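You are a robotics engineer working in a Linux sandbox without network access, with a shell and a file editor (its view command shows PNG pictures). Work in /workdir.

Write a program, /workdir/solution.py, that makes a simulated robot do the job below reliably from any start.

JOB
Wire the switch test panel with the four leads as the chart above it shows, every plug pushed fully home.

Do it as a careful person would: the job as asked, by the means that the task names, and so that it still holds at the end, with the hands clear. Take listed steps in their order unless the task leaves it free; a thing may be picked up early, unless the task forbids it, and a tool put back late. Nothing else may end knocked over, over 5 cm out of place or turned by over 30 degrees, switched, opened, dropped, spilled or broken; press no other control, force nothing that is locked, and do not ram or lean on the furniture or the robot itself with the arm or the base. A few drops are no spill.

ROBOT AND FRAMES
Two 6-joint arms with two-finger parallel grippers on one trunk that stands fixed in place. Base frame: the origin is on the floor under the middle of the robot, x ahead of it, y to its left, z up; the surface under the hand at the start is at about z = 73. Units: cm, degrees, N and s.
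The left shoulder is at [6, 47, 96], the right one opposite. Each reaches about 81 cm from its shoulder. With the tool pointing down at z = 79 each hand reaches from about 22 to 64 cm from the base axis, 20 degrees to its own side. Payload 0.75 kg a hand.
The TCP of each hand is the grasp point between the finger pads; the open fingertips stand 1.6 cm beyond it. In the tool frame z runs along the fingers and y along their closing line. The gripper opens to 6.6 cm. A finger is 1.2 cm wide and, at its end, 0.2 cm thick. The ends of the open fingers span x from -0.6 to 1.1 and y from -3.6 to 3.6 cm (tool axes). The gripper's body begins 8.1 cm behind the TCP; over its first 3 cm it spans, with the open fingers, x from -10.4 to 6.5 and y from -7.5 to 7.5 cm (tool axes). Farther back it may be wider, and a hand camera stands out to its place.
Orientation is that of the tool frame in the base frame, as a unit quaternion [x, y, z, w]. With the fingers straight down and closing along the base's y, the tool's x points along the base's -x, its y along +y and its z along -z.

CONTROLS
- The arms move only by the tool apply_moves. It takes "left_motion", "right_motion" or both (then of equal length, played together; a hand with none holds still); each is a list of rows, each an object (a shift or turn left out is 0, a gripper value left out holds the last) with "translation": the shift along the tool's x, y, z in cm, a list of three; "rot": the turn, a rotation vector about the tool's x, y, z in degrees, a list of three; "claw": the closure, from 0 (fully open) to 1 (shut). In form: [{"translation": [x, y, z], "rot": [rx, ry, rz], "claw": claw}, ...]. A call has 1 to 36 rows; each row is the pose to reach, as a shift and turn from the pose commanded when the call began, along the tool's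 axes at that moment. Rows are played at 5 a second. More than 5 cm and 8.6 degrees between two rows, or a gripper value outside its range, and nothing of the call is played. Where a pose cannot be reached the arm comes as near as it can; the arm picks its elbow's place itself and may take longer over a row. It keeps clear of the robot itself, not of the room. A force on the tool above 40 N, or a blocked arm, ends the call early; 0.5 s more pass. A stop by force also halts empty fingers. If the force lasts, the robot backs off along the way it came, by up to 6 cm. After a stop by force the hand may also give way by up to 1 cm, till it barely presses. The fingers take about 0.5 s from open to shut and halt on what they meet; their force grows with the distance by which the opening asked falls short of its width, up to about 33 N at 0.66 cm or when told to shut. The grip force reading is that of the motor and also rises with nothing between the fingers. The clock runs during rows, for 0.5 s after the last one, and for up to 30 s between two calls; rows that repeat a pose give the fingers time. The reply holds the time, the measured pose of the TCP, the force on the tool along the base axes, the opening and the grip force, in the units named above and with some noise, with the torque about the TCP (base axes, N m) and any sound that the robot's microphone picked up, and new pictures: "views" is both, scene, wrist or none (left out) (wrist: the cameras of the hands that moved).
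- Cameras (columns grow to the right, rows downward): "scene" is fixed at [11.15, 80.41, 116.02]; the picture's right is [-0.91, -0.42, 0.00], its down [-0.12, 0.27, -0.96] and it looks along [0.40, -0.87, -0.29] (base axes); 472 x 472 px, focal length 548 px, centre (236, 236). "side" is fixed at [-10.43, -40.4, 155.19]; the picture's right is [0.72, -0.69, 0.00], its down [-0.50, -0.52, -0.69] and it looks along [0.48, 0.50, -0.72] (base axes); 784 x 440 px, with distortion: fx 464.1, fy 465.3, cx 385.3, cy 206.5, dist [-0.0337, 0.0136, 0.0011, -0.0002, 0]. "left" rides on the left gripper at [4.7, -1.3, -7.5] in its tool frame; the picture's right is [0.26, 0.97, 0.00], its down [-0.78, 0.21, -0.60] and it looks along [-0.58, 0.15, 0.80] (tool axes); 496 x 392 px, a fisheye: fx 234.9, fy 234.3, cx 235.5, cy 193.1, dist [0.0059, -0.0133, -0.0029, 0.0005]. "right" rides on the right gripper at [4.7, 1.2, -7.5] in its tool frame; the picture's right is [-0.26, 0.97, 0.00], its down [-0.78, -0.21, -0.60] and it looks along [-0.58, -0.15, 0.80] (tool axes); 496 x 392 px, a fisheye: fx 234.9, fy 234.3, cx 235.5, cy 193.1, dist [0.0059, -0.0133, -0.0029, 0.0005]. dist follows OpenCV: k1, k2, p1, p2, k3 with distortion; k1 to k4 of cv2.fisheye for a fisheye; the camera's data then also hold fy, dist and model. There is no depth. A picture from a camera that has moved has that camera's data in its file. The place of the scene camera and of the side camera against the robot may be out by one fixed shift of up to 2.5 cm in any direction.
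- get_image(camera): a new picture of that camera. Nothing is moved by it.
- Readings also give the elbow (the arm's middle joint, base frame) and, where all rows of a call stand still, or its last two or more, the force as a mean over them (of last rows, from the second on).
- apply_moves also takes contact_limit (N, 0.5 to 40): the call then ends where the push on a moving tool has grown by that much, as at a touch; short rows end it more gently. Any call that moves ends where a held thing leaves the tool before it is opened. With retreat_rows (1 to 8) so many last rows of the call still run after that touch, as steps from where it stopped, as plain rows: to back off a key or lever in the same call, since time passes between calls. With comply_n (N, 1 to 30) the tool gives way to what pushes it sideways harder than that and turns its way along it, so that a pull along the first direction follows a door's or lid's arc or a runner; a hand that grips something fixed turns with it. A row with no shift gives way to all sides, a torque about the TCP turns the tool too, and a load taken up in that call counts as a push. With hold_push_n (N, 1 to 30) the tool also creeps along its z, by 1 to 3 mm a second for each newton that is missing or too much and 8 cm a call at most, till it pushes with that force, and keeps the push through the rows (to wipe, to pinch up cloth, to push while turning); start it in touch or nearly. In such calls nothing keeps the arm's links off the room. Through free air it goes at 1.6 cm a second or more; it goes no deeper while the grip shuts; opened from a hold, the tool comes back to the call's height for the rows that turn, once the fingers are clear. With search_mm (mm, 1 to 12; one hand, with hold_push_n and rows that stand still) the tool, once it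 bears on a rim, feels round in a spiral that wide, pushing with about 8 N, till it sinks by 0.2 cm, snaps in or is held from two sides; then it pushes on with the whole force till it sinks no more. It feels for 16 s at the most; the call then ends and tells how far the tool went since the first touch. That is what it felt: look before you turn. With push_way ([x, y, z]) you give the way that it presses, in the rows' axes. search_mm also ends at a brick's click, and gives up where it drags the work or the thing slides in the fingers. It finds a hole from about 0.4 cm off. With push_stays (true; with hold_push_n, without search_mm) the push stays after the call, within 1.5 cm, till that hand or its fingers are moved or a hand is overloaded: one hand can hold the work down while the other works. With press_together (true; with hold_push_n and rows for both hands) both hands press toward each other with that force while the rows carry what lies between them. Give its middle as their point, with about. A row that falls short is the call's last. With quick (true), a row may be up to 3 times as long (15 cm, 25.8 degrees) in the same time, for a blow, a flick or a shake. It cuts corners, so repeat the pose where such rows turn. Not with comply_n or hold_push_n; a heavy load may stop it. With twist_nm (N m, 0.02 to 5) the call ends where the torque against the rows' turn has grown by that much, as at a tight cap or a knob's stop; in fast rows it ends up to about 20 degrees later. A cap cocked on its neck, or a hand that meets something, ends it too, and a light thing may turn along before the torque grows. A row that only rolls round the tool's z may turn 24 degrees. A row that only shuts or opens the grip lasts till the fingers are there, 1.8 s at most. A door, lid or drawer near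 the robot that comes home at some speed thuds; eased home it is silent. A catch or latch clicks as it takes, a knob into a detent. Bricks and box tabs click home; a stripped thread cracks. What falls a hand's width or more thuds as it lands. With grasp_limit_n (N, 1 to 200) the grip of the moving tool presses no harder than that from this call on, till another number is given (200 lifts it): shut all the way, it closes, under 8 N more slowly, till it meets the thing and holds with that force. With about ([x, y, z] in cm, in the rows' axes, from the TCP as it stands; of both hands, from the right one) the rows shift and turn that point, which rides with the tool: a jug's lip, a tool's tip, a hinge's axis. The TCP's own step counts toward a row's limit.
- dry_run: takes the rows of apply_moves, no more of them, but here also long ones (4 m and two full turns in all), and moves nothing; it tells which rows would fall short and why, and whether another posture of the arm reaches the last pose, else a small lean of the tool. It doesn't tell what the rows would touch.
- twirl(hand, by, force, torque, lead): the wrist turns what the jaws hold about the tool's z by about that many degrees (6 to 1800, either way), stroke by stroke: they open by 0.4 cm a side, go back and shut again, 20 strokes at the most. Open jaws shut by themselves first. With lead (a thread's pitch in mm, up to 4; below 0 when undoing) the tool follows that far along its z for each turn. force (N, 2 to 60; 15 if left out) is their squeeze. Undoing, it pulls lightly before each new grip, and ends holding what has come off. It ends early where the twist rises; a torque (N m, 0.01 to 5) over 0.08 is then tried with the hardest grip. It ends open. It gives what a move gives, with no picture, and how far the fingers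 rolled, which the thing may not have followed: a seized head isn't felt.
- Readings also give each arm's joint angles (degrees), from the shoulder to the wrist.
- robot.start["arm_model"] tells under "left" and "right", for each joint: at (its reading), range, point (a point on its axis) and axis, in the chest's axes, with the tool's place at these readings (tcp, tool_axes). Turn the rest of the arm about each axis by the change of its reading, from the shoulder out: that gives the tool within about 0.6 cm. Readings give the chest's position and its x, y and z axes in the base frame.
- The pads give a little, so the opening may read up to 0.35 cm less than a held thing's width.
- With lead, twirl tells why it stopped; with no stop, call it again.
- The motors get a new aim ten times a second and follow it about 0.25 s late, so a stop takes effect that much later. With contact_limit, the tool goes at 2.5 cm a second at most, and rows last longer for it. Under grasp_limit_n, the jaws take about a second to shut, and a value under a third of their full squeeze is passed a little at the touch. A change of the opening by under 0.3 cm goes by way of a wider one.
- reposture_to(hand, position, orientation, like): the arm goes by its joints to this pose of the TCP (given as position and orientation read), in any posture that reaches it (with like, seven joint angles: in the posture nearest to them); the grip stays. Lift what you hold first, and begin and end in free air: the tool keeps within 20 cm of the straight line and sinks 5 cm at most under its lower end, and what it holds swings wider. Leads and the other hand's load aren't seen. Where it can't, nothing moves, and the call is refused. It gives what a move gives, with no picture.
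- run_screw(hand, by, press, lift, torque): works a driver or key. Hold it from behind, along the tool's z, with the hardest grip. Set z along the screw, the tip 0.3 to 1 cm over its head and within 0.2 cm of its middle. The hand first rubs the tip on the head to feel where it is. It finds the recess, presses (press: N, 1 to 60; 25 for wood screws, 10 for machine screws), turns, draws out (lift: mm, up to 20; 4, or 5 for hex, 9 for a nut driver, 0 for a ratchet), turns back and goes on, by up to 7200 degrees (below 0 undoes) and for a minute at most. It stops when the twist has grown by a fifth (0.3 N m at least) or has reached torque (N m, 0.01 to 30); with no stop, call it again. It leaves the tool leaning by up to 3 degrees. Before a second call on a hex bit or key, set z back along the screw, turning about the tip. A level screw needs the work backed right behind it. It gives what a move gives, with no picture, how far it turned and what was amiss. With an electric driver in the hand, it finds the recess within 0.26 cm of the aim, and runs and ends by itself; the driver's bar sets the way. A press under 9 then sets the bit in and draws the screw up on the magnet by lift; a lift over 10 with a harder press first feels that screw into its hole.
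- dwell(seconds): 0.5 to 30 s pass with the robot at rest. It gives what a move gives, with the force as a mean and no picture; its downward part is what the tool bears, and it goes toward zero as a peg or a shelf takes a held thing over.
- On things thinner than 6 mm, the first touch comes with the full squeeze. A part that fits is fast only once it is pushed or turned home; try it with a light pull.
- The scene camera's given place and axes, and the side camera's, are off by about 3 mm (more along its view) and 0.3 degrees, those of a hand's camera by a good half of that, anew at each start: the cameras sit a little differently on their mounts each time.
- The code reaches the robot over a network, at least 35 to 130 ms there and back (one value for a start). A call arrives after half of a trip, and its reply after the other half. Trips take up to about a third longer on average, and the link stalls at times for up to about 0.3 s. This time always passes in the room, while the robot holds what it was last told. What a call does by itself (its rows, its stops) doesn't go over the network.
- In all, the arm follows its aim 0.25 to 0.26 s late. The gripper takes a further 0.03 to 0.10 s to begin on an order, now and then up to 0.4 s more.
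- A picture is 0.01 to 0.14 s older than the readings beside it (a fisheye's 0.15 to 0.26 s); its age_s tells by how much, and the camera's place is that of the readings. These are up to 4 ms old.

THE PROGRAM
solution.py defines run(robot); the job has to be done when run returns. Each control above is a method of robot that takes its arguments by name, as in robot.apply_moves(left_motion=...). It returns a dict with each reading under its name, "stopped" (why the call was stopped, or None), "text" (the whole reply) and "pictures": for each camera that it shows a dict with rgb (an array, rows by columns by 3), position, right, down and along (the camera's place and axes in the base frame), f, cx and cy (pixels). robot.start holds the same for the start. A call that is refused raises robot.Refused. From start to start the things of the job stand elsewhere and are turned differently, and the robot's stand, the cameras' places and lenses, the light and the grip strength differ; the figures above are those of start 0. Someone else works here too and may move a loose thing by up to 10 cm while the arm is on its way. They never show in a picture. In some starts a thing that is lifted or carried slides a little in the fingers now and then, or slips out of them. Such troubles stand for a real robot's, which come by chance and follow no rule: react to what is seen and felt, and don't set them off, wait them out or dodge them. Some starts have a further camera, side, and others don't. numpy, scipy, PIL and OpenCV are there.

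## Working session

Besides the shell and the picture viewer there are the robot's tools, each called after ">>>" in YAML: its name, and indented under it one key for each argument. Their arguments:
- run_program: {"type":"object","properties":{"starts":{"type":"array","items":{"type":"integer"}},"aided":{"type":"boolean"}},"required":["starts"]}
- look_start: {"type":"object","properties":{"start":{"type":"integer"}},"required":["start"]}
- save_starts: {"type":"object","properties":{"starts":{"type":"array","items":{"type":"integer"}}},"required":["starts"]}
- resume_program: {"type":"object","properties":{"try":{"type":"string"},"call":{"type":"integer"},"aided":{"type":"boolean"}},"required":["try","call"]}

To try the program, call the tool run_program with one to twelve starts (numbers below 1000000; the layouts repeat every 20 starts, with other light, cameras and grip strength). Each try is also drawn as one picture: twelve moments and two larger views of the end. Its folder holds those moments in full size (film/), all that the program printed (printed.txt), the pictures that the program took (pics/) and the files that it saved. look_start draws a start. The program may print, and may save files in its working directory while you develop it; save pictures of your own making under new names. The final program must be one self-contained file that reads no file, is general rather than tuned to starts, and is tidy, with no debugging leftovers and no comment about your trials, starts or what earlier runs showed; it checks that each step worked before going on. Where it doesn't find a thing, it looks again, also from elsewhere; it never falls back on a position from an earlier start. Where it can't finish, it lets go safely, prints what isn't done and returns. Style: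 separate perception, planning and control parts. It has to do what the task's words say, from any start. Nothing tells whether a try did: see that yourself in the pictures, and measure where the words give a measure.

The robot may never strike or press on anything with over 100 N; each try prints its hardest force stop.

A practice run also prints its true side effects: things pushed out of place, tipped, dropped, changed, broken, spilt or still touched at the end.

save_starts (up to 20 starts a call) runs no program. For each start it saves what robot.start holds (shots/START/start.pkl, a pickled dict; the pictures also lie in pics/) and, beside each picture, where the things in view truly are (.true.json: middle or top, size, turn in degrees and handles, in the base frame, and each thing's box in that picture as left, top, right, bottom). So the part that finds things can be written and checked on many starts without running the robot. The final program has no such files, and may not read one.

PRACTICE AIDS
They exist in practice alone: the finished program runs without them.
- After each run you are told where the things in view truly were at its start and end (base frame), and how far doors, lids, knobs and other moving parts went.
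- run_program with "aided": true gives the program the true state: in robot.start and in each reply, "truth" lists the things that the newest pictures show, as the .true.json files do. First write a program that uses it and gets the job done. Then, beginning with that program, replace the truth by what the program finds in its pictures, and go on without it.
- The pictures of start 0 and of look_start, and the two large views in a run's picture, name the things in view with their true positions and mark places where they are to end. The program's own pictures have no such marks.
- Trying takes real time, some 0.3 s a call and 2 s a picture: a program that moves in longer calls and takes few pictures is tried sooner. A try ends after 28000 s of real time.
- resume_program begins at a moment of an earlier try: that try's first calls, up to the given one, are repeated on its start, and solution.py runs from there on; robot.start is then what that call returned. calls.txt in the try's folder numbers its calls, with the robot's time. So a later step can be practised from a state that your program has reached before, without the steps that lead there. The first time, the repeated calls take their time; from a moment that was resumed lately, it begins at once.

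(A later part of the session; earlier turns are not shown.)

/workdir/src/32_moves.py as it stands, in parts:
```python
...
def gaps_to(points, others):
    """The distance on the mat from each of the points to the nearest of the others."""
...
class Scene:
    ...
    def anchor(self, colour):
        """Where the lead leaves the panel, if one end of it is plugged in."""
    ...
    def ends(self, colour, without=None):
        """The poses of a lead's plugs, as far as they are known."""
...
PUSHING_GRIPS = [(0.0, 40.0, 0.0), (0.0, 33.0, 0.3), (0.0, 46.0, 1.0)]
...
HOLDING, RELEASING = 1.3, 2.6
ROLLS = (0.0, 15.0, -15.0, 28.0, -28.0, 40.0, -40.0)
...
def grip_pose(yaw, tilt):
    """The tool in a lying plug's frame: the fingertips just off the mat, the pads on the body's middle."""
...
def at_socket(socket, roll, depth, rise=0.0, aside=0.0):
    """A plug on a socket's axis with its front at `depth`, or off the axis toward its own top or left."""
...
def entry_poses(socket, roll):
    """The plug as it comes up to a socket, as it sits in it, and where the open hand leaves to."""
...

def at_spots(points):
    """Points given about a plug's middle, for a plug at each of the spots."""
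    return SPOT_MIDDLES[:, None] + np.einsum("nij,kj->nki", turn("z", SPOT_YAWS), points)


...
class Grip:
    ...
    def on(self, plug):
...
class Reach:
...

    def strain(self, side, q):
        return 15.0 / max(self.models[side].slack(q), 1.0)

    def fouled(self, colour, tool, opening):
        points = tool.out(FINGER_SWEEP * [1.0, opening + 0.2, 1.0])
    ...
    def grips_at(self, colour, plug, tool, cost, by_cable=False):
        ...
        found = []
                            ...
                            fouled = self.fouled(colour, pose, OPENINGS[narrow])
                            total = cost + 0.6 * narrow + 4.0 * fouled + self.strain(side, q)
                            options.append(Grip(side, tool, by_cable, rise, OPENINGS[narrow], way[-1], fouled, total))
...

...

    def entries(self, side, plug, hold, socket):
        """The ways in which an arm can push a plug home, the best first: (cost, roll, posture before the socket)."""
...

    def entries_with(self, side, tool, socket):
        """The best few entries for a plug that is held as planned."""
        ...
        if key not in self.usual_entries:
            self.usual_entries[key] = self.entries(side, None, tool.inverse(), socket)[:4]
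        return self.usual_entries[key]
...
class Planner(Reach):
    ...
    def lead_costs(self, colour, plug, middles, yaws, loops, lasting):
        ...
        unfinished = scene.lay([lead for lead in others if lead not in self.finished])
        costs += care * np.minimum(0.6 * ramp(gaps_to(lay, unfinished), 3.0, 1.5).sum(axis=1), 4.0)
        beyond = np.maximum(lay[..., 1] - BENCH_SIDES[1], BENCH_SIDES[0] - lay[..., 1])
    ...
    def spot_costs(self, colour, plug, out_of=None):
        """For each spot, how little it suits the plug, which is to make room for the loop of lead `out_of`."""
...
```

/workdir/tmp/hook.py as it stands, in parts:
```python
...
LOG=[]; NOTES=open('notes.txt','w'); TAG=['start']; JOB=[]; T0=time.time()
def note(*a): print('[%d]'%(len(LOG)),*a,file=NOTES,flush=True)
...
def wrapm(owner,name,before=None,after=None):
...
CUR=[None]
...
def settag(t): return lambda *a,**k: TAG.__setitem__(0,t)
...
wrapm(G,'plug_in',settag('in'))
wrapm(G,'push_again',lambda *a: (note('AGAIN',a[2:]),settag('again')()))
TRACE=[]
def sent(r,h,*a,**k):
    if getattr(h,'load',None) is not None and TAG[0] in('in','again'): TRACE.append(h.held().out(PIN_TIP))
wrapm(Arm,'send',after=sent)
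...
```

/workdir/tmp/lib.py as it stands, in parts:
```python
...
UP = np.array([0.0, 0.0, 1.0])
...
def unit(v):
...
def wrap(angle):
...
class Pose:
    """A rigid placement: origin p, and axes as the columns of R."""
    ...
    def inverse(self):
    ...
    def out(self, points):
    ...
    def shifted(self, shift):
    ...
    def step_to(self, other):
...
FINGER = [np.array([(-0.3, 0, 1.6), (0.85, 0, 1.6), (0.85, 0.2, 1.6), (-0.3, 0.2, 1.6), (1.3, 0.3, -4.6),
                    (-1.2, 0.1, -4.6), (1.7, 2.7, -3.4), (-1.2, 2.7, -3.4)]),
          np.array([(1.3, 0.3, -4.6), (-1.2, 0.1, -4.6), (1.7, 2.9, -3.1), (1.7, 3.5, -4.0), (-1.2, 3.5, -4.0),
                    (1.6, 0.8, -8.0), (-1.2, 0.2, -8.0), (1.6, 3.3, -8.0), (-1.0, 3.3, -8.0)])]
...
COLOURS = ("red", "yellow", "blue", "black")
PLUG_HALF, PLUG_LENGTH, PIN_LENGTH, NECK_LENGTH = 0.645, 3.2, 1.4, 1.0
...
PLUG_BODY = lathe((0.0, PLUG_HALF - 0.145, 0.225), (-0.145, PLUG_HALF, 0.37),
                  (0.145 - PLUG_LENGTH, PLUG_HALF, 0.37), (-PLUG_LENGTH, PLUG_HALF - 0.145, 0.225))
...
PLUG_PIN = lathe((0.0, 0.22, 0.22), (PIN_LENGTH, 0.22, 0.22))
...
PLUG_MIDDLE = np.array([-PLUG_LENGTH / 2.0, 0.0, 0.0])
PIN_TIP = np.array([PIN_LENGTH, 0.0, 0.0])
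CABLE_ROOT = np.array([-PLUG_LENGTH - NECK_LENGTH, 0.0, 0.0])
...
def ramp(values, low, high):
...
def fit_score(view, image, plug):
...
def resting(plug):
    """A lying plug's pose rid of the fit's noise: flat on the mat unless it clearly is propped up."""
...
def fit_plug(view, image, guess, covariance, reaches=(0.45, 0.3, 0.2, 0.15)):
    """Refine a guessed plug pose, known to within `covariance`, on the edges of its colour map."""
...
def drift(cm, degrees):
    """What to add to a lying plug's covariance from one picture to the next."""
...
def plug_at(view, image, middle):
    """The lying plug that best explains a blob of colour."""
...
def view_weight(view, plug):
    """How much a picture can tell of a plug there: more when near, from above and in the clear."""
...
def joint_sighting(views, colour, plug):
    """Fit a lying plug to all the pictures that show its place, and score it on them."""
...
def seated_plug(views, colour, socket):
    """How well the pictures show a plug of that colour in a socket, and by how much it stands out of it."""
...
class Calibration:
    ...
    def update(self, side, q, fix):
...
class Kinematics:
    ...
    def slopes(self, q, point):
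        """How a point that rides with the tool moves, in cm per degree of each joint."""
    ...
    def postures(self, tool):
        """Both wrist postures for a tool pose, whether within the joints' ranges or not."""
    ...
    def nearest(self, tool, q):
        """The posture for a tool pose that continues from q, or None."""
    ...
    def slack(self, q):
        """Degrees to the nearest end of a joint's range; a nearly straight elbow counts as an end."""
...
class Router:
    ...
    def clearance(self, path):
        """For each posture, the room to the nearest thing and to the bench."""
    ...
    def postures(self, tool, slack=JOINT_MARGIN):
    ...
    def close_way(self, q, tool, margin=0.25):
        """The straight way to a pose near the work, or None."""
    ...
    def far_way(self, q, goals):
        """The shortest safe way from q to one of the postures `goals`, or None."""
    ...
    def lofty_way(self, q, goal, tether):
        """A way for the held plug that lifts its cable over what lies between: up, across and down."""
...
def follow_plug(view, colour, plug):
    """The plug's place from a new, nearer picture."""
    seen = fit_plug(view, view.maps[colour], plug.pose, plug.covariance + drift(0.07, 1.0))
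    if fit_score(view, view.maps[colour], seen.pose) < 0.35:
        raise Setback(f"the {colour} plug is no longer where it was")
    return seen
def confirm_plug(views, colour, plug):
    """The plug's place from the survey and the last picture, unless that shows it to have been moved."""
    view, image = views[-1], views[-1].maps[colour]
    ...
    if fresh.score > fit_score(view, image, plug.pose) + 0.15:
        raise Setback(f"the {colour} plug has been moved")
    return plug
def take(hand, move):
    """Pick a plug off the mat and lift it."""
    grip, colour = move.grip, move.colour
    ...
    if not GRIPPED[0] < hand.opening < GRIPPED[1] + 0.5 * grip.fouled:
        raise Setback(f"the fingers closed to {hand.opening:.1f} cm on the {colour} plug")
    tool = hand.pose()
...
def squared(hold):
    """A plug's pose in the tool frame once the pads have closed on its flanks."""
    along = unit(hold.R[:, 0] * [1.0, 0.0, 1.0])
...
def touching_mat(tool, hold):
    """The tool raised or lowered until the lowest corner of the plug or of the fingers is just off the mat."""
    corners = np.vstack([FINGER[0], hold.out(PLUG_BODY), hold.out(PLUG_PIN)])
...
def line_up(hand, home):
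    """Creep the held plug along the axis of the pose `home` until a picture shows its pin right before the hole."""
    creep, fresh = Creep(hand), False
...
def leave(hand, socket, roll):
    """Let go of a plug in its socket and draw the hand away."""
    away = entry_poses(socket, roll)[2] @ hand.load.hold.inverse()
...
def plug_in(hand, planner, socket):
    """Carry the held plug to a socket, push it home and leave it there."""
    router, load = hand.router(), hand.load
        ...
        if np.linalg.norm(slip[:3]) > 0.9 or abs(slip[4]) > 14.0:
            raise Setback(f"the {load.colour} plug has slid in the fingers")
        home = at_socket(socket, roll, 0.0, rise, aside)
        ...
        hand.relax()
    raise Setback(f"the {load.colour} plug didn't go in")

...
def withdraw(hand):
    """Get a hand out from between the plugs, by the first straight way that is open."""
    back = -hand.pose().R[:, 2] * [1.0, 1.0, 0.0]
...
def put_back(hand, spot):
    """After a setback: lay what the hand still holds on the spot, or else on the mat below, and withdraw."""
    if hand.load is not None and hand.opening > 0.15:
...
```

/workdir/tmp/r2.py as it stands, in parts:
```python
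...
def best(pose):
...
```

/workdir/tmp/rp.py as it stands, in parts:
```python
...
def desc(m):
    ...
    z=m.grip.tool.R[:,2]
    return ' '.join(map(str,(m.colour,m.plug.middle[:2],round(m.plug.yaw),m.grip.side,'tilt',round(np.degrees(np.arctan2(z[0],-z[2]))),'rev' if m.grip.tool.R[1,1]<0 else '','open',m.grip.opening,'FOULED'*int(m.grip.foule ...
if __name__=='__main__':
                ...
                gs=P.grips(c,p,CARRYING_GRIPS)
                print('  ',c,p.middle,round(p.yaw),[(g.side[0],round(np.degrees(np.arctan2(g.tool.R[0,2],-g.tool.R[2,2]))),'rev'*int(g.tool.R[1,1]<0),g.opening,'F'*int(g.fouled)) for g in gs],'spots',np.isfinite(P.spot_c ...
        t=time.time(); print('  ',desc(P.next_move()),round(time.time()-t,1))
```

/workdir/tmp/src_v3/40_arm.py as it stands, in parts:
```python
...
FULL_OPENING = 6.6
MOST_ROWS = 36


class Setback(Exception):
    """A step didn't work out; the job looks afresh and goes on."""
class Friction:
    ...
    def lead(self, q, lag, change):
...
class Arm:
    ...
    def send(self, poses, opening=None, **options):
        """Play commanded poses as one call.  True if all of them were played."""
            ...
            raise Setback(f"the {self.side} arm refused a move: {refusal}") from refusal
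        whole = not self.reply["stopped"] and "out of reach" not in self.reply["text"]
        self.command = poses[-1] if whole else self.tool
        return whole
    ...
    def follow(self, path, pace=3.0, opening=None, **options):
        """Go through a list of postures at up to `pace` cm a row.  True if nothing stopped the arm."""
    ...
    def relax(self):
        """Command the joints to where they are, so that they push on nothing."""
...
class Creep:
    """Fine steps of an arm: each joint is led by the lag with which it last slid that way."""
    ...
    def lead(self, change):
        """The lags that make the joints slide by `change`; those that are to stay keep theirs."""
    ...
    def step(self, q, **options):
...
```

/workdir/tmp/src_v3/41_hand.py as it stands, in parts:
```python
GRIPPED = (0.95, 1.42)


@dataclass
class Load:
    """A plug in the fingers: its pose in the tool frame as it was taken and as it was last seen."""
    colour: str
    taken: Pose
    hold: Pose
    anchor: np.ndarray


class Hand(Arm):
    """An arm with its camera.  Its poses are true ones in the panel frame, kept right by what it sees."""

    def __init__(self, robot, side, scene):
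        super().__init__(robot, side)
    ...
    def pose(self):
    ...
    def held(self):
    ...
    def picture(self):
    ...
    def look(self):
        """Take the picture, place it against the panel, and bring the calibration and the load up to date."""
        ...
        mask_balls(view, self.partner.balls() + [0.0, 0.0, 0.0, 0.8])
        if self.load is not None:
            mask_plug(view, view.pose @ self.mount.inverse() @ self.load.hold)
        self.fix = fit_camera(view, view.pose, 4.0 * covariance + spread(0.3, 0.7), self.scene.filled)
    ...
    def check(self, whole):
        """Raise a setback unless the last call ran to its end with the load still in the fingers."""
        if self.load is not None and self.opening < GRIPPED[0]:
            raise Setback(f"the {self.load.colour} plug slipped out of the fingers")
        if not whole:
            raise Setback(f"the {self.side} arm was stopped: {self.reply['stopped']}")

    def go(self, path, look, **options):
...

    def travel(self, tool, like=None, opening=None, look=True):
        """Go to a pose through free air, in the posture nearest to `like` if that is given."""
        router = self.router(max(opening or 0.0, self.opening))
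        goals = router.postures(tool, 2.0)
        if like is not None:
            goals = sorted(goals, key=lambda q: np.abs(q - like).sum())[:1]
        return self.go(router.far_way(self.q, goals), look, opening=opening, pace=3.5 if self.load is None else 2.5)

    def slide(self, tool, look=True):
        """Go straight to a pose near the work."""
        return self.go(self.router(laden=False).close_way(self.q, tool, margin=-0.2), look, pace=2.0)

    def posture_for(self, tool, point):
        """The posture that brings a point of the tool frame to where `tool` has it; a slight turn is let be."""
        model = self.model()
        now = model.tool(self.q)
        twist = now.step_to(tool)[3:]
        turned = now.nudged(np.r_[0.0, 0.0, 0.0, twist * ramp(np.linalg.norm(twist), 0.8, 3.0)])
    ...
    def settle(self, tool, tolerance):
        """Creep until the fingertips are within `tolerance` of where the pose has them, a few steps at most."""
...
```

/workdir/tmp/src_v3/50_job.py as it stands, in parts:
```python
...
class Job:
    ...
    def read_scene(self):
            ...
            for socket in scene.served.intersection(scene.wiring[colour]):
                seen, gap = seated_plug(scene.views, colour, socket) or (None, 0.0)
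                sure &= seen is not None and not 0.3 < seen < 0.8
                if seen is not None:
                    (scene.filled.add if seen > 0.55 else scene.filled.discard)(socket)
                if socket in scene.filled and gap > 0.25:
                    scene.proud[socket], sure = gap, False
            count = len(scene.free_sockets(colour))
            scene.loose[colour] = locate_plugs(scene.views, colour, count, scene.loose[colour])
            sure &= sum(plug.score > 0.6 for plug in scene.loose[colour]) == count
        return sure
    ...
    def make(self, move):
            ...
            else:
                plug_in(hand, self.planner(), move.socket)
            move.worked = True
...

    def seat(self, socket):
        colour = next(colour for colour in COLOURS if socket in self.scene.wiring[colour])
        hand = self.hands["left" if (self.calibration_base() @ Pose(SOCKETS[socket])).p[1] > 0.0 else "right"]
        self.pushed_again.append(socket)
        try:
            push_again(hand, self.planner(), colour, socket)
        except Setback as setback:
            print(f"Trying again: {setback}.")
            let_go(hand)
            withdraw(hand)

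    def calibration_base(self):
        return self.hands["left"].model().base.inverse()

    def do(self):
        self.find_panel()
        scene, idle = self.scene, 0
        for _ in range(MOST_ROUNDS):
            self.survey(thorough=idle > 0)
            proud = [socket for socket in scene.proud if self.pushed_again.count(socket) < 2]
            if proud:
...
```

View /workdir/tmp/z.png

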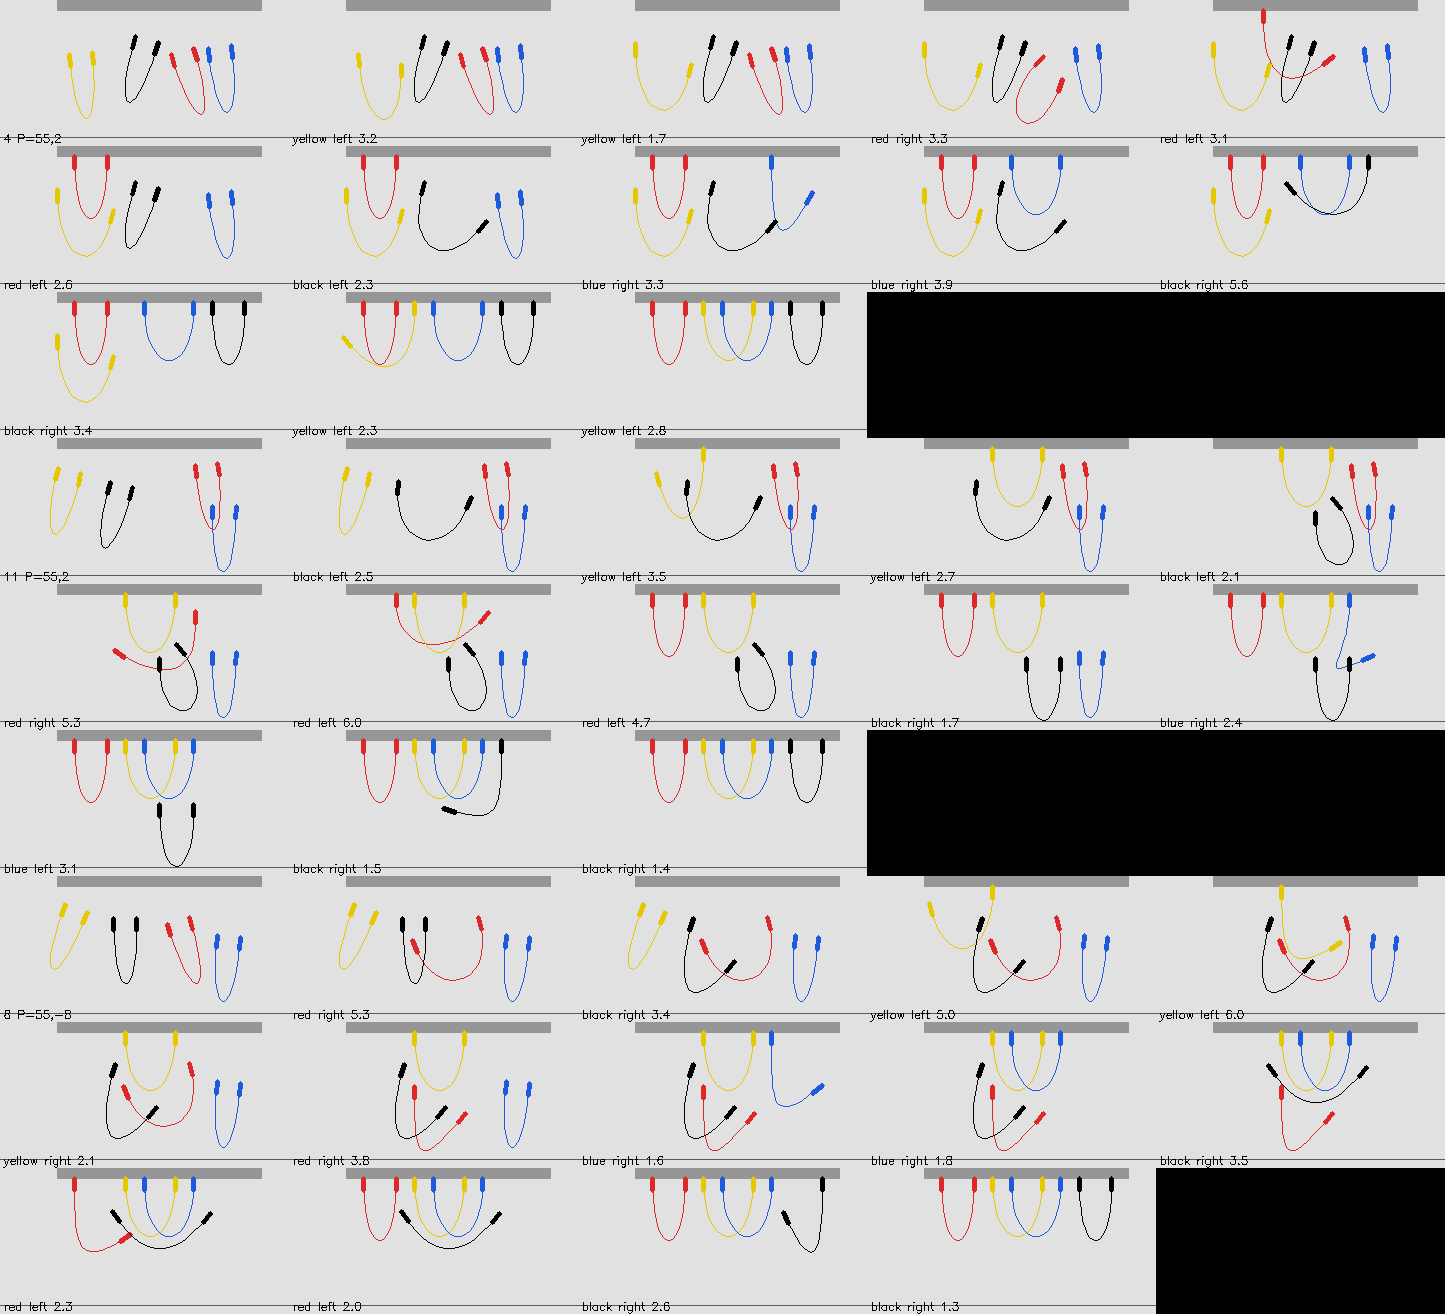

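```bash
cd /workdir && python3 - <<'E'
def sub(path,old,new,count=1):
    s=open(path).read(); assert s.count(old)>=1,(path,old); open(path,'w').write(s.replace(old,new,count))
p='src/32_moves.py'
sub(p,'np.minimum(0.6 * ramp(gaps_to(lay, unfinished), 3.0, 1.5).sum(axis=1), 4.0)','np.minimum(ramp(gaps_to(lay, unfinished), 3.0, 1.5).sum(axis=1), 6.0)')
s=open(p).read()
a=s.index('    def entries(self, side, plug, hold, socket):'); b=s.index('    def entries_with(')
s=s[:a]+s[b:]
s=s.replace('''    def strain(self, side, q):
        return 15.0 / max(self.models[side].slack(q), 1.0)

''','')
s=s.replace('self.strain(side, q)','strain_of(router.model, q)')
s=s.replace('self.entries(side, None, tool.inverse(), socket)[:4]','socket_entries(self.router(side, None, RELEASING), tool.inverse(), socket)[:4]')
s=s.replace('''def at_spots(points):''','''def strain_of(model, q):
    """The cost of a posture near the end of a joint's range."""
    return 15.0 / max(model.slack(q), 1.0)


def socket_entries(router, hold, socket):
    """The ways in which an arm can push a plug home, the best first: (cost, roll, posture before the socket)."""
    found = []
    for roll in ROLLS:
        before, home, after = (pose @ hold.inverse() for pose in entry_poses(socket, roll))
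        for q in router.postures(home):
            room, height = router.clearance([q])
            if room[0] > 0.1 and height[0] > 2.0:
                ways = [router.close_way(q, pose, margin=0.1) for pose in (before, after)]
                if all(way is not None and np.abs(way[-1] - q).max() < 45.0 for way in ways):
                    awkward = ramp(abs(q[4]), 22.0, 8.0) + 2.0 * ramp(room[0], 0.4, 0.1)
                    found.append((abs(roll) / 25.0 + strain_of(router.model, q) + awkward, roll, ways[0][-1]))
    return sorted(found, key=lambda entry: entry[0])


def at_spots(points):''')
open(p,'w').write(s)

p='src/40_arm.py'
sub(p,'''        whole = not self.reply["stopped"] and "out of reach" not in self.reply["text"]
''','''        astray = "out of reach" in self.reply["text"] and np.linalg.norm(self.tool.step_to(poses[-1]) / END_TOLERANCE) > 1.0
        whole = not self.reply["stopped"] and not astray
''')
sub(p,'''MOST_ROWS = 36
''','''MOST_ROWS = 36
END_TOLERANCE = np.repeat([4.0, 10.0], 3)
''')

p='src/41_hand.py'
sub(p,'''GRIPPED = (0.95, 1.42)


@dataclass
class Load:
    """A plug in the fingers: its pose in the tool frame as it was taken and as it was last seen."""
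    colour: str
    taken: Pose
    hold: Pose
    anchor: np.ndarray
''','''GRIPPED = (0.95, 1.42)


@dataclass
class Load:
    """A plug in the hand: its pose in the tool frame as it was taken and as it was last seen.

    `tether` is where its cable comes from, and `anchor` is the same if that end can't give way.
    """
    colour: str
    taken: Pose
    hold: Pose
    tether: np.ndarray = None
    anchor: np.ndarray = None
    by_cable: bool = False
''')
sub(p,'''        if self.load is not None:
            self.load.hold =''','''        if self.load is not None and not self.load.by_cable:
            self.load.hold =''')
sub(p,'''        if self.load is not None and self.opening < GRIPPED[0]:
            raise Setback(f"the {self.load.colour} plug slipped out of the fingers")
        if not whole:
            raise Setback(f"the {self.side} arm was stopped: {self.reply['stopped']}")
''','''        if self.load is not None and not self.load.by_cable and self.opening < GRIPPED[0]:
            raise Setback(f"the {self.load.colour} plug slipped out of the fingers")
        if not whole:
            raise Setback(f"the {self.side} arm didn't get there ({self.reply['stopped'] or 'out of reach'})")
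''')
sub(p,'''    def travel(self, tool, like=None, opening=None, look=True):
        """Go to a pose through free air, in the posture nearest to `like` if that is given."""
        router = self.router(max(opening or 0.0, self.opening))
        goals = router.postures(tool, 2.0)
        if like is not None:
            goals = sorted(goals, key=lambda q: np.abs(q - like).sum())[:1]
        return self.go(router.far_way(self.q, goals), look, opening=opening, pace=3.5 if self.load is None else 2.5)
''','''    def travel(self, tool, like=None, opening=None, look=True):
        """Go to a pose through free air, in the posture nearest to `like` if that is given."""
        router = self.router(max(opening or 0.0, self.opening))
        goals = router.postures(tool, 2.0)
        if like is not None:
            goals = sorted(goals, key=lambda q: np.abs(q - like).sum())[:1]
        return self.go(router.far_way(self.q, goals), look, opening=opening, pace=3.5)

    def carry(self, goals):
        """Take the load to the first of some postures that it can be taken to; returns which one that was."""
        router, tether = self.router(), self.load.tether
        for index, goal in enumerate(goals):
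            if path := router.far_way(self.q, [goal]) if tether is None else router.lofty_way(self.q, goal, tether):
                self.go(path, look=True, pace=2.5)
                return index
        raise Setback(f"the {self.side} arm has no safe way for the {self.load.colour} plug")
''')
E
cat > src/42_handling.py <<'E'
# ======================================================================================
# Control: taking, laying down and plugging in
# ======================================================================================

JOINT_STIFFNESS = np.array([130.0, 125.0, 220.0, 60.0, 120.0, 20.0])  # N m per radian
MOST_PUSH, MOST_PUSH_OUTSIDE, MOST_SIDE_PUSH, MOST_READ_FORCE = 19.0, 7.5, 6.0, 33.0
# Where the pin is tried against the socket's middle, one place after the other: (up, left).
PROBES = [(0.0, 0.0), (0.0, 0.0), (-0.22, 0.0), (0.22, 0.0), (0.0, 0.22), (0.0, -0.22), (-0.45, 0.0), (0.45, 0.0)]
PRESSING_HOLD = grip_pose(*PUSHING_GRIPS[0][:2]).inverse()


def follow_plug(view, colour, plug):
    """The plug's place from a new, nearer picture."""
    seen = fit_plug(view, view.maps[colour], plug.pose, plug.covariance + drift(0.07, 1.0))
    if fit_score(view, view.maps[colour], seen.pose) < 0.35:
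        raise Setback(f"the {colour} plug is no longer where it was")
    return seen


def confirm_plug(views, colour, plug):
    """The plug's place from the survey and the last picture, unless that shows it to have been moved."""
    view, image = views[-1], views[-1].maps[colour]
    plug = follow_plug(view, colour, joint_sighting(views, colour, plug.pose))
    fresh = plug_at(view, image, plug.middle)
    if fresh.score < fit_score(view, image, plug.pose) + 0.12:
        return plug
    if abs(wrap(fresh.yaw - plug.yaw)) > 15.0 or np.linalg.norm(fresh.middle - plug.middle) > 1.3:
        raise Setback(f"the {colour} plug has been moved")
    return fresh


def take(hand, move):
    """Pick a plug off the mat and lift it."""
    scene, grip, colour, plug = hand.scene, move.grip, move.colour, move.plug
    hand.plug = plug
    view = hand.travel(grip.on(plug).shifted(grip.rise), grip.hover, grip.opening)
    if view_weight(view, plug.pose) > 0.0 or not grip.by_cable:
        plug = confirm_plug(scene.views + [view], colour, plug)
    for shift, tolerance in ((0.3 * grip.rise, 0.15 * grip.opening - 0.1), (0.2 * UP, 0.3)):
        view = hand.slide(grip.on(plug).shifted(shift))
        plug = plug if grip.by_cable else follow_plug(view, colour, plug)
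        hand.settle(grip.on(plug).shifted(shift if shift[2] > 1.0 else 0.0), tolerance)
    hand.grip(0.0)
    if not grip.by_cable and not GRIPPED[0] < hand.opening < GRIPPED[1] + 0.5 * grip.fouled:
        raise Setback(f"the fingers closed to {hand.opening:.1f} cm on the {colour} plug")
    tool = hand.pose()
    hold = grip.tool.inverse() if grip.by_cable else squared(tool.inverse() @ resting(plug.pose))
    tether = next((end.out(CABLE_ROOT) for end in scene.ends(colour, without=move.plug) if not grip.by_cable), None)
    hand.load = Load(colour, hold, hold, tether, scene.anchor(colour), grip.by_cable)
    hand.slide(tool.shifted((0.4 if grip.by_cable else 0.7) * grip.rise))


def squared(hold):
    """A plug's pose in the tool frame once the pads have closed on its flanks."""
    along = unit(hold.R[:, 0] * [1.0, 0.0, 1.0])
    left = np.array([0.0, np.sign(hold.R[1, 1]), 0.0])
    axes = np.column_stack([along, left, np.cross(along, left)])
    return Pose(hold.out(PLUG_MIDDLE) * [1.0, 0.0, 1.0] - axes @ PLUG_MIDDLE, axes)


def let_go(hand, opening=RELEASING):
    hand.grip(opening)
    hand.load = None


def touching_mat(tool, hold):
    """The tool raised or lowered until the lowest corner of the plug or of the fingers is just off the mat."""
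    corners = np.vstack([FINGER[0], hold.out(PLUG_BODY), hold.out(PLUG_PIN)])
    return tool.shifted((0.1 - tool.out(corners)[:, 2].min()) * UP)


def lay_down(hand, spot):
    tool, router = spot @ hand.load.taken.inverse(), hand.router(RELEASING, laden=False)
    ways = [router.model.line(q, tool.shifted((3.5 if hand.load.by_cable else 5.0) * UP)) for q in router.postures(tool, 2.0)]
    hand.carry(sorted((way[-1] for way in ways if way), key=lambda q: np.abs(q - hand.q).sum()))
    hand.slide(touching_mat(tool, hand.load.hold), look=False)
    let_go(hand)
    hand.slide(hand.pose().shifted(6.0 * UP), look=False)


def line_up(hand, home):
    """Creep the held plug along the axis of the pose `home` until a picture shows its pin right before the hole."""
    creep, fresh = Creep(hand), False
    for steps in range(14):
        tip = hand.held().out(PIN_TIP)
        gap, miss = -tip[0], np.linalg.norm((tip - home.p)[1:])
        if fresh and 0.1 < gap < 0.65 and miss < 0.08 + 0.01 * steps:
            break
        goal = max(gap - 0.35, min(gap - 0.05, 0.45), 0.3)
        tool = home.shifted([-PIN_LENGTH - goal, 0.0, 0.0]) @ hand.load.hold.inverse()
        fresh = goal < 0.65
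        hand.check(creep.step(hand.posture_for(tool, hand.load.hold.out(PIN_TIP)), **({"views": "wrist"} if fresh else {})))
        if fresh:
            hand.look()
    return creep


def push(hand, home, creep):
    """Push the held plug along the axis of the pose `home`, in short steps.  True if it was heard to snap in.

    The joints are led by their friction and by the force that they are to give.  That grows while the plug
    lags; inside the hole it also keeps the hand on its line, for the plug would jam if it swung in the fingers.
    """
    model, hold = hand.model(), hand.load.hold

    def tip():
        return (model.tool(hand.q) @ hold).out(PIN_TIP)

    start, first = model.tool(hand.q), tip()
    ahead = hand.posture_for(start.shifted([0.3, 0.0, 0.0]), np.zeros(3)) - hand.q
    lag = creep.lead(ahead) + ahead * (np.abs(ahead) <= creep.LEAST)
    force, steer, line, snapped, stuck = np.zeros(3), np.zeros(3), first, False, 0
    for _ in range(50):
        depth = tip()[0]
        inside, stride = depth > 0.5, 0.25 if 0.3 < depth < 0.9 else 0.15
        q = model.nearest(start.shifted(np.r_[depth + stride, home.p[1:]] - first + steer), hand.q)
        if q is None or depth > PIN_LENGTH + 1.0 or stuck > (6 if inside else 0):
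            break
        give = np.degrees(np.degrees(force @ model.slopes(hand.q, tip()) / 100.0) / JOINT_STIFFNESS)
        whole = hand.send([hand.kinematics.tool(q + lag + give)])
        if snapped:
            break
        snapped = "snap" in hand.reply["text"] and tip()[0] > 0.5
        strained = np.linalg.norm(hand.reply[f"{hand.side}_wrist_force"]) > MOST_READ_FORCE
        if not whole or hand.opening < GRIPPED[0] or snapped and strained:
            break
        most = force[0] if strained else MOST_PUSH if inside else MOST_PUSH_OUTSIDE
        wanted = force[0] + np.clip((depth + stride - tip()[0]) / 0.08, -2.0, 2.0) * (1.0 if inside else 0.7)
        force[0], stuck = np.clip(wanted, 0.0, most), stuck + (wanted > most)
        if inside:
            off = (line - tip())[1:]
            force[1:] += np.clip((off - np.clip(off, -0.04, 0.04)) / 0.07, -1.5, 1.5)
            force[1:] = np.clip(force[1:], -MOST_SIDE_PUSH, MOST_SIDE_PUSH)
        else:
            steer[1:] = np.clip(steer[1:] + 0.6 * (home.p - tip())[1:], -0.7, 0.7)
            line = tip()
    hand.relax()
    return snapped


def press_home(hand, colour, socket, roll, gap):
    """With the open hand near a plug that stands `gap` out of its socket: take hold of it and push."""
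    tool = at_socket(socket, roll, -gap) @ PRESSING_HOLD.inverse()
    hand.slide(tool)
    hand.settle(tool, 0.12)
    hand.grip(0.0)
    hand.load = Load(colour, PRESSING_HOLD, PRESSING_HOLD)
    hand.check(True)
    return push(hand, hand.held(), Creep(hand))


def leave(hand, socket, roll, snapped):
    """Let go of a plug in its socket and draw the hand away."""
    away = entry_poses(socket, roll)[2] @ hand.load.hold.inverse()
    hand.scene.snapped |= {socket} if snapped else set()
    let_go(hand)
    hand.slide(away, look=False)
    hand.scene.filled.add(socket)


def plug_in(hand, socket):
    """Carry the held plug to a socket, push it home and leave it there."""
    load = hand.load
    entries = socket_entries(hand.router(RELEASING, laden=False), load.hold, socket)
    entries.sort(key=lambda entry: entry[0] + np.abs(entry[2] - hand.q)[3:].sum() / 200.0)
    roll = entries[hand.carry([q for _, _, q in entries])][1]
    hand.scene.served.add(socket)
    for rise, aside in PROBES:
        slip = load.taken.step_to(load.hold)
        if np.linalg.norm(slip[:3]) > 0.9 or abs(slip[4]) > 14.0:
            raise Setback(f"the {load.colour} plug has slid in the fingers")
        home = at_socket(socket, roll, 0.0, rise, aside)
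        hand.slide(home.shifted([-PIN_LENGTH - 1.3, 0.0, 0.0]) @ load.hold.inverse())
        if push(hand, home, line_up(hand, home)):
            return leave(hand, socket, roll, True)
        hand.check(True)
        hand.look()
        if (gap := -hand.held().p[0]) < 0.55:
            let_go(hand)
            return leave(hand, socket, roll, press_home(hand, load.colour, socket, roll, max(gap, 0.0)))
    raise Setback(f"the {load.colour} plug didn't go in")


def push_again(hand, colour, socket, gap, entry):
    """Go to a plug that may not be home, and push it."""
    _, roll, q = entry
    hand.plug = None
    hand.travel(entry_poses(socket, roll)[2] @ PRESSING_HOLD.inverse(), q, RELEASING)
    leave(hand, socket, roll, press_home(hand, colour, socket, roll, gap))


def withdraw(hand):
    """Get a hand out from between the plugs, by the first straight way that is open."""
    back = -hand.pose().R[:, 2] * [1.0, 1.0, 0.0]
    for shift in (5.0 * UP + 3.0 * back, 5.0 * UP, [-4.0, 0.0, 4.0], [-4.0, 0.0, 0.5]):
        path = hand.router(laden=False).close_way(hand.q, hand.pose().shifted(shift))
        if path is not None:
            return hand.follow(path, pace=2.0)
    return False


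def put_back(hand, spot):
    """After a setback: lay what the hand still holds on the spot, or else on the mat below, and withdraw."""
    if hand.load is not None and hand.opening > 0.15:
        with contextlib.suppress(Setback):
            hand.slide(hand.pose().shifted([min(-4.0 - hand.held().out(PIN_TIP)[0], 0.0), 0.0, 0.0]), look=False)
            lay_down(hand, spot)
            return
    if hand.load is not None and hand.opening > 0.15 and hand.held().out(PIN_TIP)[0] < 0.0:
        path = hand.router(laden=False).close_way(hand.q, touching_mat(hand.pose(), hand.load.hold))
        if path is not None:
            hand.follow(path, pace=2.0)
    let_go(hand, max(hand.opening, RELEASING))
    if hand.pose().p[2] < 10.0:
        withdraw(hand)


E
python3 - <<'E'
def sub(path,old,new,count=1):
    s=open(path).read(); assert s.count(old)>=1,(path,old); open(path,'w').write(s.replace(old,new,count))
p='/workdir/src/50_job.py'
sub(p,'''                seen, gap = seated_plug(scene.views, colour, socket) or (None, 0.0)
                sure &= seen is not None and not 0.3 < seen < 0.8
                if seen is not None:
                    (scene.filled.add if seen > 0.55 else scene.filled.discard)(socket)
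                if socket in scene.filled and gap > 0.25:
                    scene.proud[socket], sure = gap, False
''','''                seen, gap = seated_plug(scene.views, colour, socket) or (None, 0.0)
                sure &= seen is not None and not 0.3 < seen < 0.8
                if seen is not None:
                    (scene.filled.add if seen > 0.55 else scene.filled.discard)(socket)
                if socket not in scene.filled:
                    scene.snapped.discard(socket)
                elif gap > 0.45 or socket not in scene.snapped and (gap > 0.25 or socket not in self.pushed_again):
                    scene.proud[socket], sure = max(gap, 0.0), False
''')
sub(p,'plug_in(hand, self.planner(), move.socket)','plug_in(hand, move.socket)')
s=open(p).read()
a=s.index('    def seat(self, socket):'); b=s.index('    def do(self):')
s=s[:a]+'''    def seat(self, socket):
        """Push a plug that may not be home, with the arm that reaches it best."""
        scene = self.scene
        colour = next(colour for colour in COLOURS if socket in scene.wiring[colour])
        self.pushed_again.append(socket)
        scene.filled.discard(socket)
        planner = self.planner()
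        options = [(entry, hand) for side, hand in self.hands.items()
                   for entry in planner.entries_with(side, PRESSING_HOLD.inverse(), socket)]
        if options:
            entry, hand = min(options, key=lambda option: option[0][0])
            try:
                push_again(hand, colour, socket, scene.proud[socket], entry)
            except Setback as setback:
                print(f"Trying again: {setback}.")
                let_go(hand)
                withdraw(hand)
        scene.filled.add(socket)

'''+s[b:]
open(p,'w').write(s)
h='/workdir/tmp/hook.py'
sub(h,"wrapm(G,'push_again',lambda *a: (note('AGAIN',a[2:]),settag('again')()))","wrapm(G,'push_again',lambda *a: (note('AGAIN',a[1:4]),CUR.__setitem__(0,a[1]),settag('again')()))\nwrapm(G,'press_home',lambda *a: (note('  PRESS',a[1:]),TRACE.clear()))")
sub(h,"'FOULED'*int(m.grip.fouled),'->'","'FOULED'*int(m.grip.fouled),'CABLE'*m.grip.by_cable,'cost %.1f'%m.cost,'->'")
sub(h,"    if getattr(h,'load',None) is not None and TAG","    if 'out of reach' in h.reply['text']: note('   short',r,h.lag())\n    LOG[-1].update(tool=(h.tool.p,h.tool.R),cmd=(h.command.p,h.command.R))\n    if getattr(h,'load',None) is not None and TAG")
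sub('/workdir/tmp/rp.py',"'FOULED'*int(m.grip.fouled),'->'","'FOULED'*int(m.grip.fouled),'CABLE'*m.grip.by_cable,'cost %.1f'%m.cost,'->'")
sub('/workdir/tmp/rp.py',"np.isfinite(P.spot_costs(c,p,[])).sum()","np.isfinite(P.spot_costs(c,p)).sum()")
E
./build.sh tmp/hook.py; cd tmp; (python3 rp.py 013_start30:588 013_start31:267 013_start31:459 & python3 rp.py 013_start32:472 013_start33:620 > o2.txt; wait; cat o2.txt) | cut -c1-330
```

```text
013_start30:588 [0, 1, 2, 3, 5, 6]
   yellow [-12.32  14.73   0.79] 131 [('l', 0, '', 3.2, ''), ('l', 0, 'rev', 3.2, ''), ('l', -20, 'rev', 3.2, ''), ('l', -20, 'rev', 3.2, ''), ('l', -40, 'rev', 3.2, ''), ('l', -40, 'rev', 3.2, '')] spots 3385
   black [-10.95   6.14   0.57] 57 [('l', 40, '', 3.2, ''), ('l', 40, '', 3.2, ''), ('l', 33, '', 3.2, ''), ('l', 33, '', 3.2, ''), ('l', 46, '', 2.5, ''), ('l', 46, '', 2.5, ''), ('l', 18, '', 3.2, ''), ('l', 18, '', 3.2, ''), ('l', 0, '', 3.2, ''), ('l', 0, 'rev', 3.2, '')] spots 3250
   black [-10.95   6.14] 57 left tilt 40  open 3.2   cost 2.7 -> (array([-11.5, -22. ]), -40) 1.5
013_start31:267 [0, 1, 2, 3, 4]
   blue [-11.87  19.16   0.78] 33 [('l', 40, '', 3.2, 'F'), ('l', 40, '', 3.2, 'F'), ('l', 33, '', 3.2, 'F'), ('l', 33, '', 3.2, 'F'), ('l', 46, '', 3.2, 'F'), ('l', 46, '', 3.2, 'F'), ('l', 18, '', 3.2, 'F'), ('l', 18, '', 3.2, 'F'), ('l', 0, '', 3.2, 'F'), ('l', 0, 'rev', 3.2, 'F'), ('l', -20, 'rev', 3.2, 'F'), ('l', -20, 'rev
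   black [-20.3    0.09   0.22] 18 [] spots 5980
   black [-20.36   2.17   0.67] -2 [] spots 5968
   blue [-11.87  19.16] 33 left tilt 5  open 3.2  CABLE cost 10.9 -> (array([-14.5,  12. ]), 80) 2.9
013_start31:459 [0, 1, 2, 3, 4, 6, 7]
   blue [-11.84  19.22   0.83] 34 [('l', 40, '', 3.2, 'F'), ('l', 40, '', 3.2, 'F'), ('l', 33, '', 3.2, 'F'), ('l', 33, '', 3.2, 'F'), ('l', 46, '', 3.2, 'F'), ('l', 46, '', 3.2, 'F'), ('l', 18, '', 3.2, 'F'), ('l', 18, '', 3.2, 'F'), ('l', 0, '', 3.2, 'F'), ('l', 0, 'rev', 3.2, 'F'), ('l', -20, 'rev', 3.2, 'F'), ('l', -20, 'rev
   blue [-11.84  19.22] 34 left tilt 5  open 3.2  CABLE cost 7.3 -> (array([-17.5,  12. ]), 60) 3.3
013_start32:472 [0, 1, 2, 5, 6, 7]
   yellow [-15.49  14.82   0.72] 129 [('l', 0, 'rev', 3.2, ''), ('l', -20, 'rev', 3.2, ''), ('l', -40, 'rev', 2.5, '')] spots 3713
   blue [-2.97 -7.99  0.67] -15 [] spots 3430
   blue [-2.97 -7.99] -15 right tilt 30  open 3.2  CABLE cost 6.6 -> (array([-8.5, -2. ]), 0) 1.3
013_start33:620 [1, 2, 5, 6, 7]
   red [-9.83  9.92  0.62] -105 [('l', -20, 'rev', 3.2, 'F'), ('l', -20, 'rev', 3.2, 'F')] spots 3860
   blue [ -3.67 -10.33   0.82] -38 [] spots 3325
   red [-9.83  9.92] -105 left tilt 29  open 3.2  CABLE cost 6.7 -> (array([-14.5,  16. ]), -100) 3.4
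```

```bash
cd /workdir && ls && wc -l src/*.py && cat build.sh && ls runs tmp
```

```text
__pycache__
build.sh
pics
runs
shots
solution.py
src
start0
tmp
   151 src/10_geometry.py
    66 src/11_model.py
   277 src/20_panel.py
   198 src/21_plugs.py
   158 src/22_survey.py
    49 src/23_calibration.py
   105 src/30_kinematics.py
   150 src/31_room.py
   387 src/32_moves.py
   151 src/40_arm.py
   132 src/41_hand.py
   217 src/42_handling.py
   176 src/50_job.py
  2217 total
#!/bin/bash
# usage: build.sh [extra main file]
cd /workdir
cat src/[0-9]*.py > tmp/lib.py
if [ -n "$1" ]; then cat tmp/lib.py "$@" > solution.py; else cp tmp/lib.py solution.py; fi
python3 -m py_compile solution.py
runs:
002_start0
003_start0
004_start1
004_start13
004_start15
005_start13
006_start13
007_start13
008_start13
009_start14
010_start20
010_start21
010_start22
010_start23
010_start24
010_start25
010_start26
010_start27
010_start28
010_start29
011_start24
012_start21
012_start22
012_start29
013_start30
013_start31
013_start32
013_start33

tmp:
ba.pkl
ba.py
base1.py
c1.py
c2.py
cam0.py
cf.py
cf2.py
cm.py
cov.py
d1.py
d2.py
d3.py
d4.py
dev.py
e10.py
e11.py
e3.py
e4.py
e4base.py
e5.py
e6.py
e7.py
e8.py
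em.py
fm.py
ft.py
fx_004_start1.pkl
fx_004_start13.pkl
fx_004_start15.pkl
g1.py
h1.py
hook.py
hy1.py
hy2.py
hy3.py
id.py
k1.py
k2.py
k3.py
k4.py
kin.py
lay.py
lay2.py
layouts.pkl
lib.py
m_left.png
m_right.png
m_scene.png
m_side.png
mont.py
mos.npy
ms.py
o2.txt
obs.pkl
ov.py
p1.py
p2.py
p3.py
p4.py
p5.py
pl.py
pl2.py
pl3.py
pu.py
r1.py
r2.py
reach.py
rp.py
sh.py
show.py
sim.py
sim10.png
sim11.png
sim4.png
sim8.png
src_v2
src_v3
sv.py
sv1.py
sv2.py
sv3.py
t1.py
t2.py
t3.py
tr.py
v1.py
v2.py
v3.py
v4.py
v5.py
views_004_start1.pkl
views_004_start13.pkl
views_004_start15.pkl
z.png
z1.py
```

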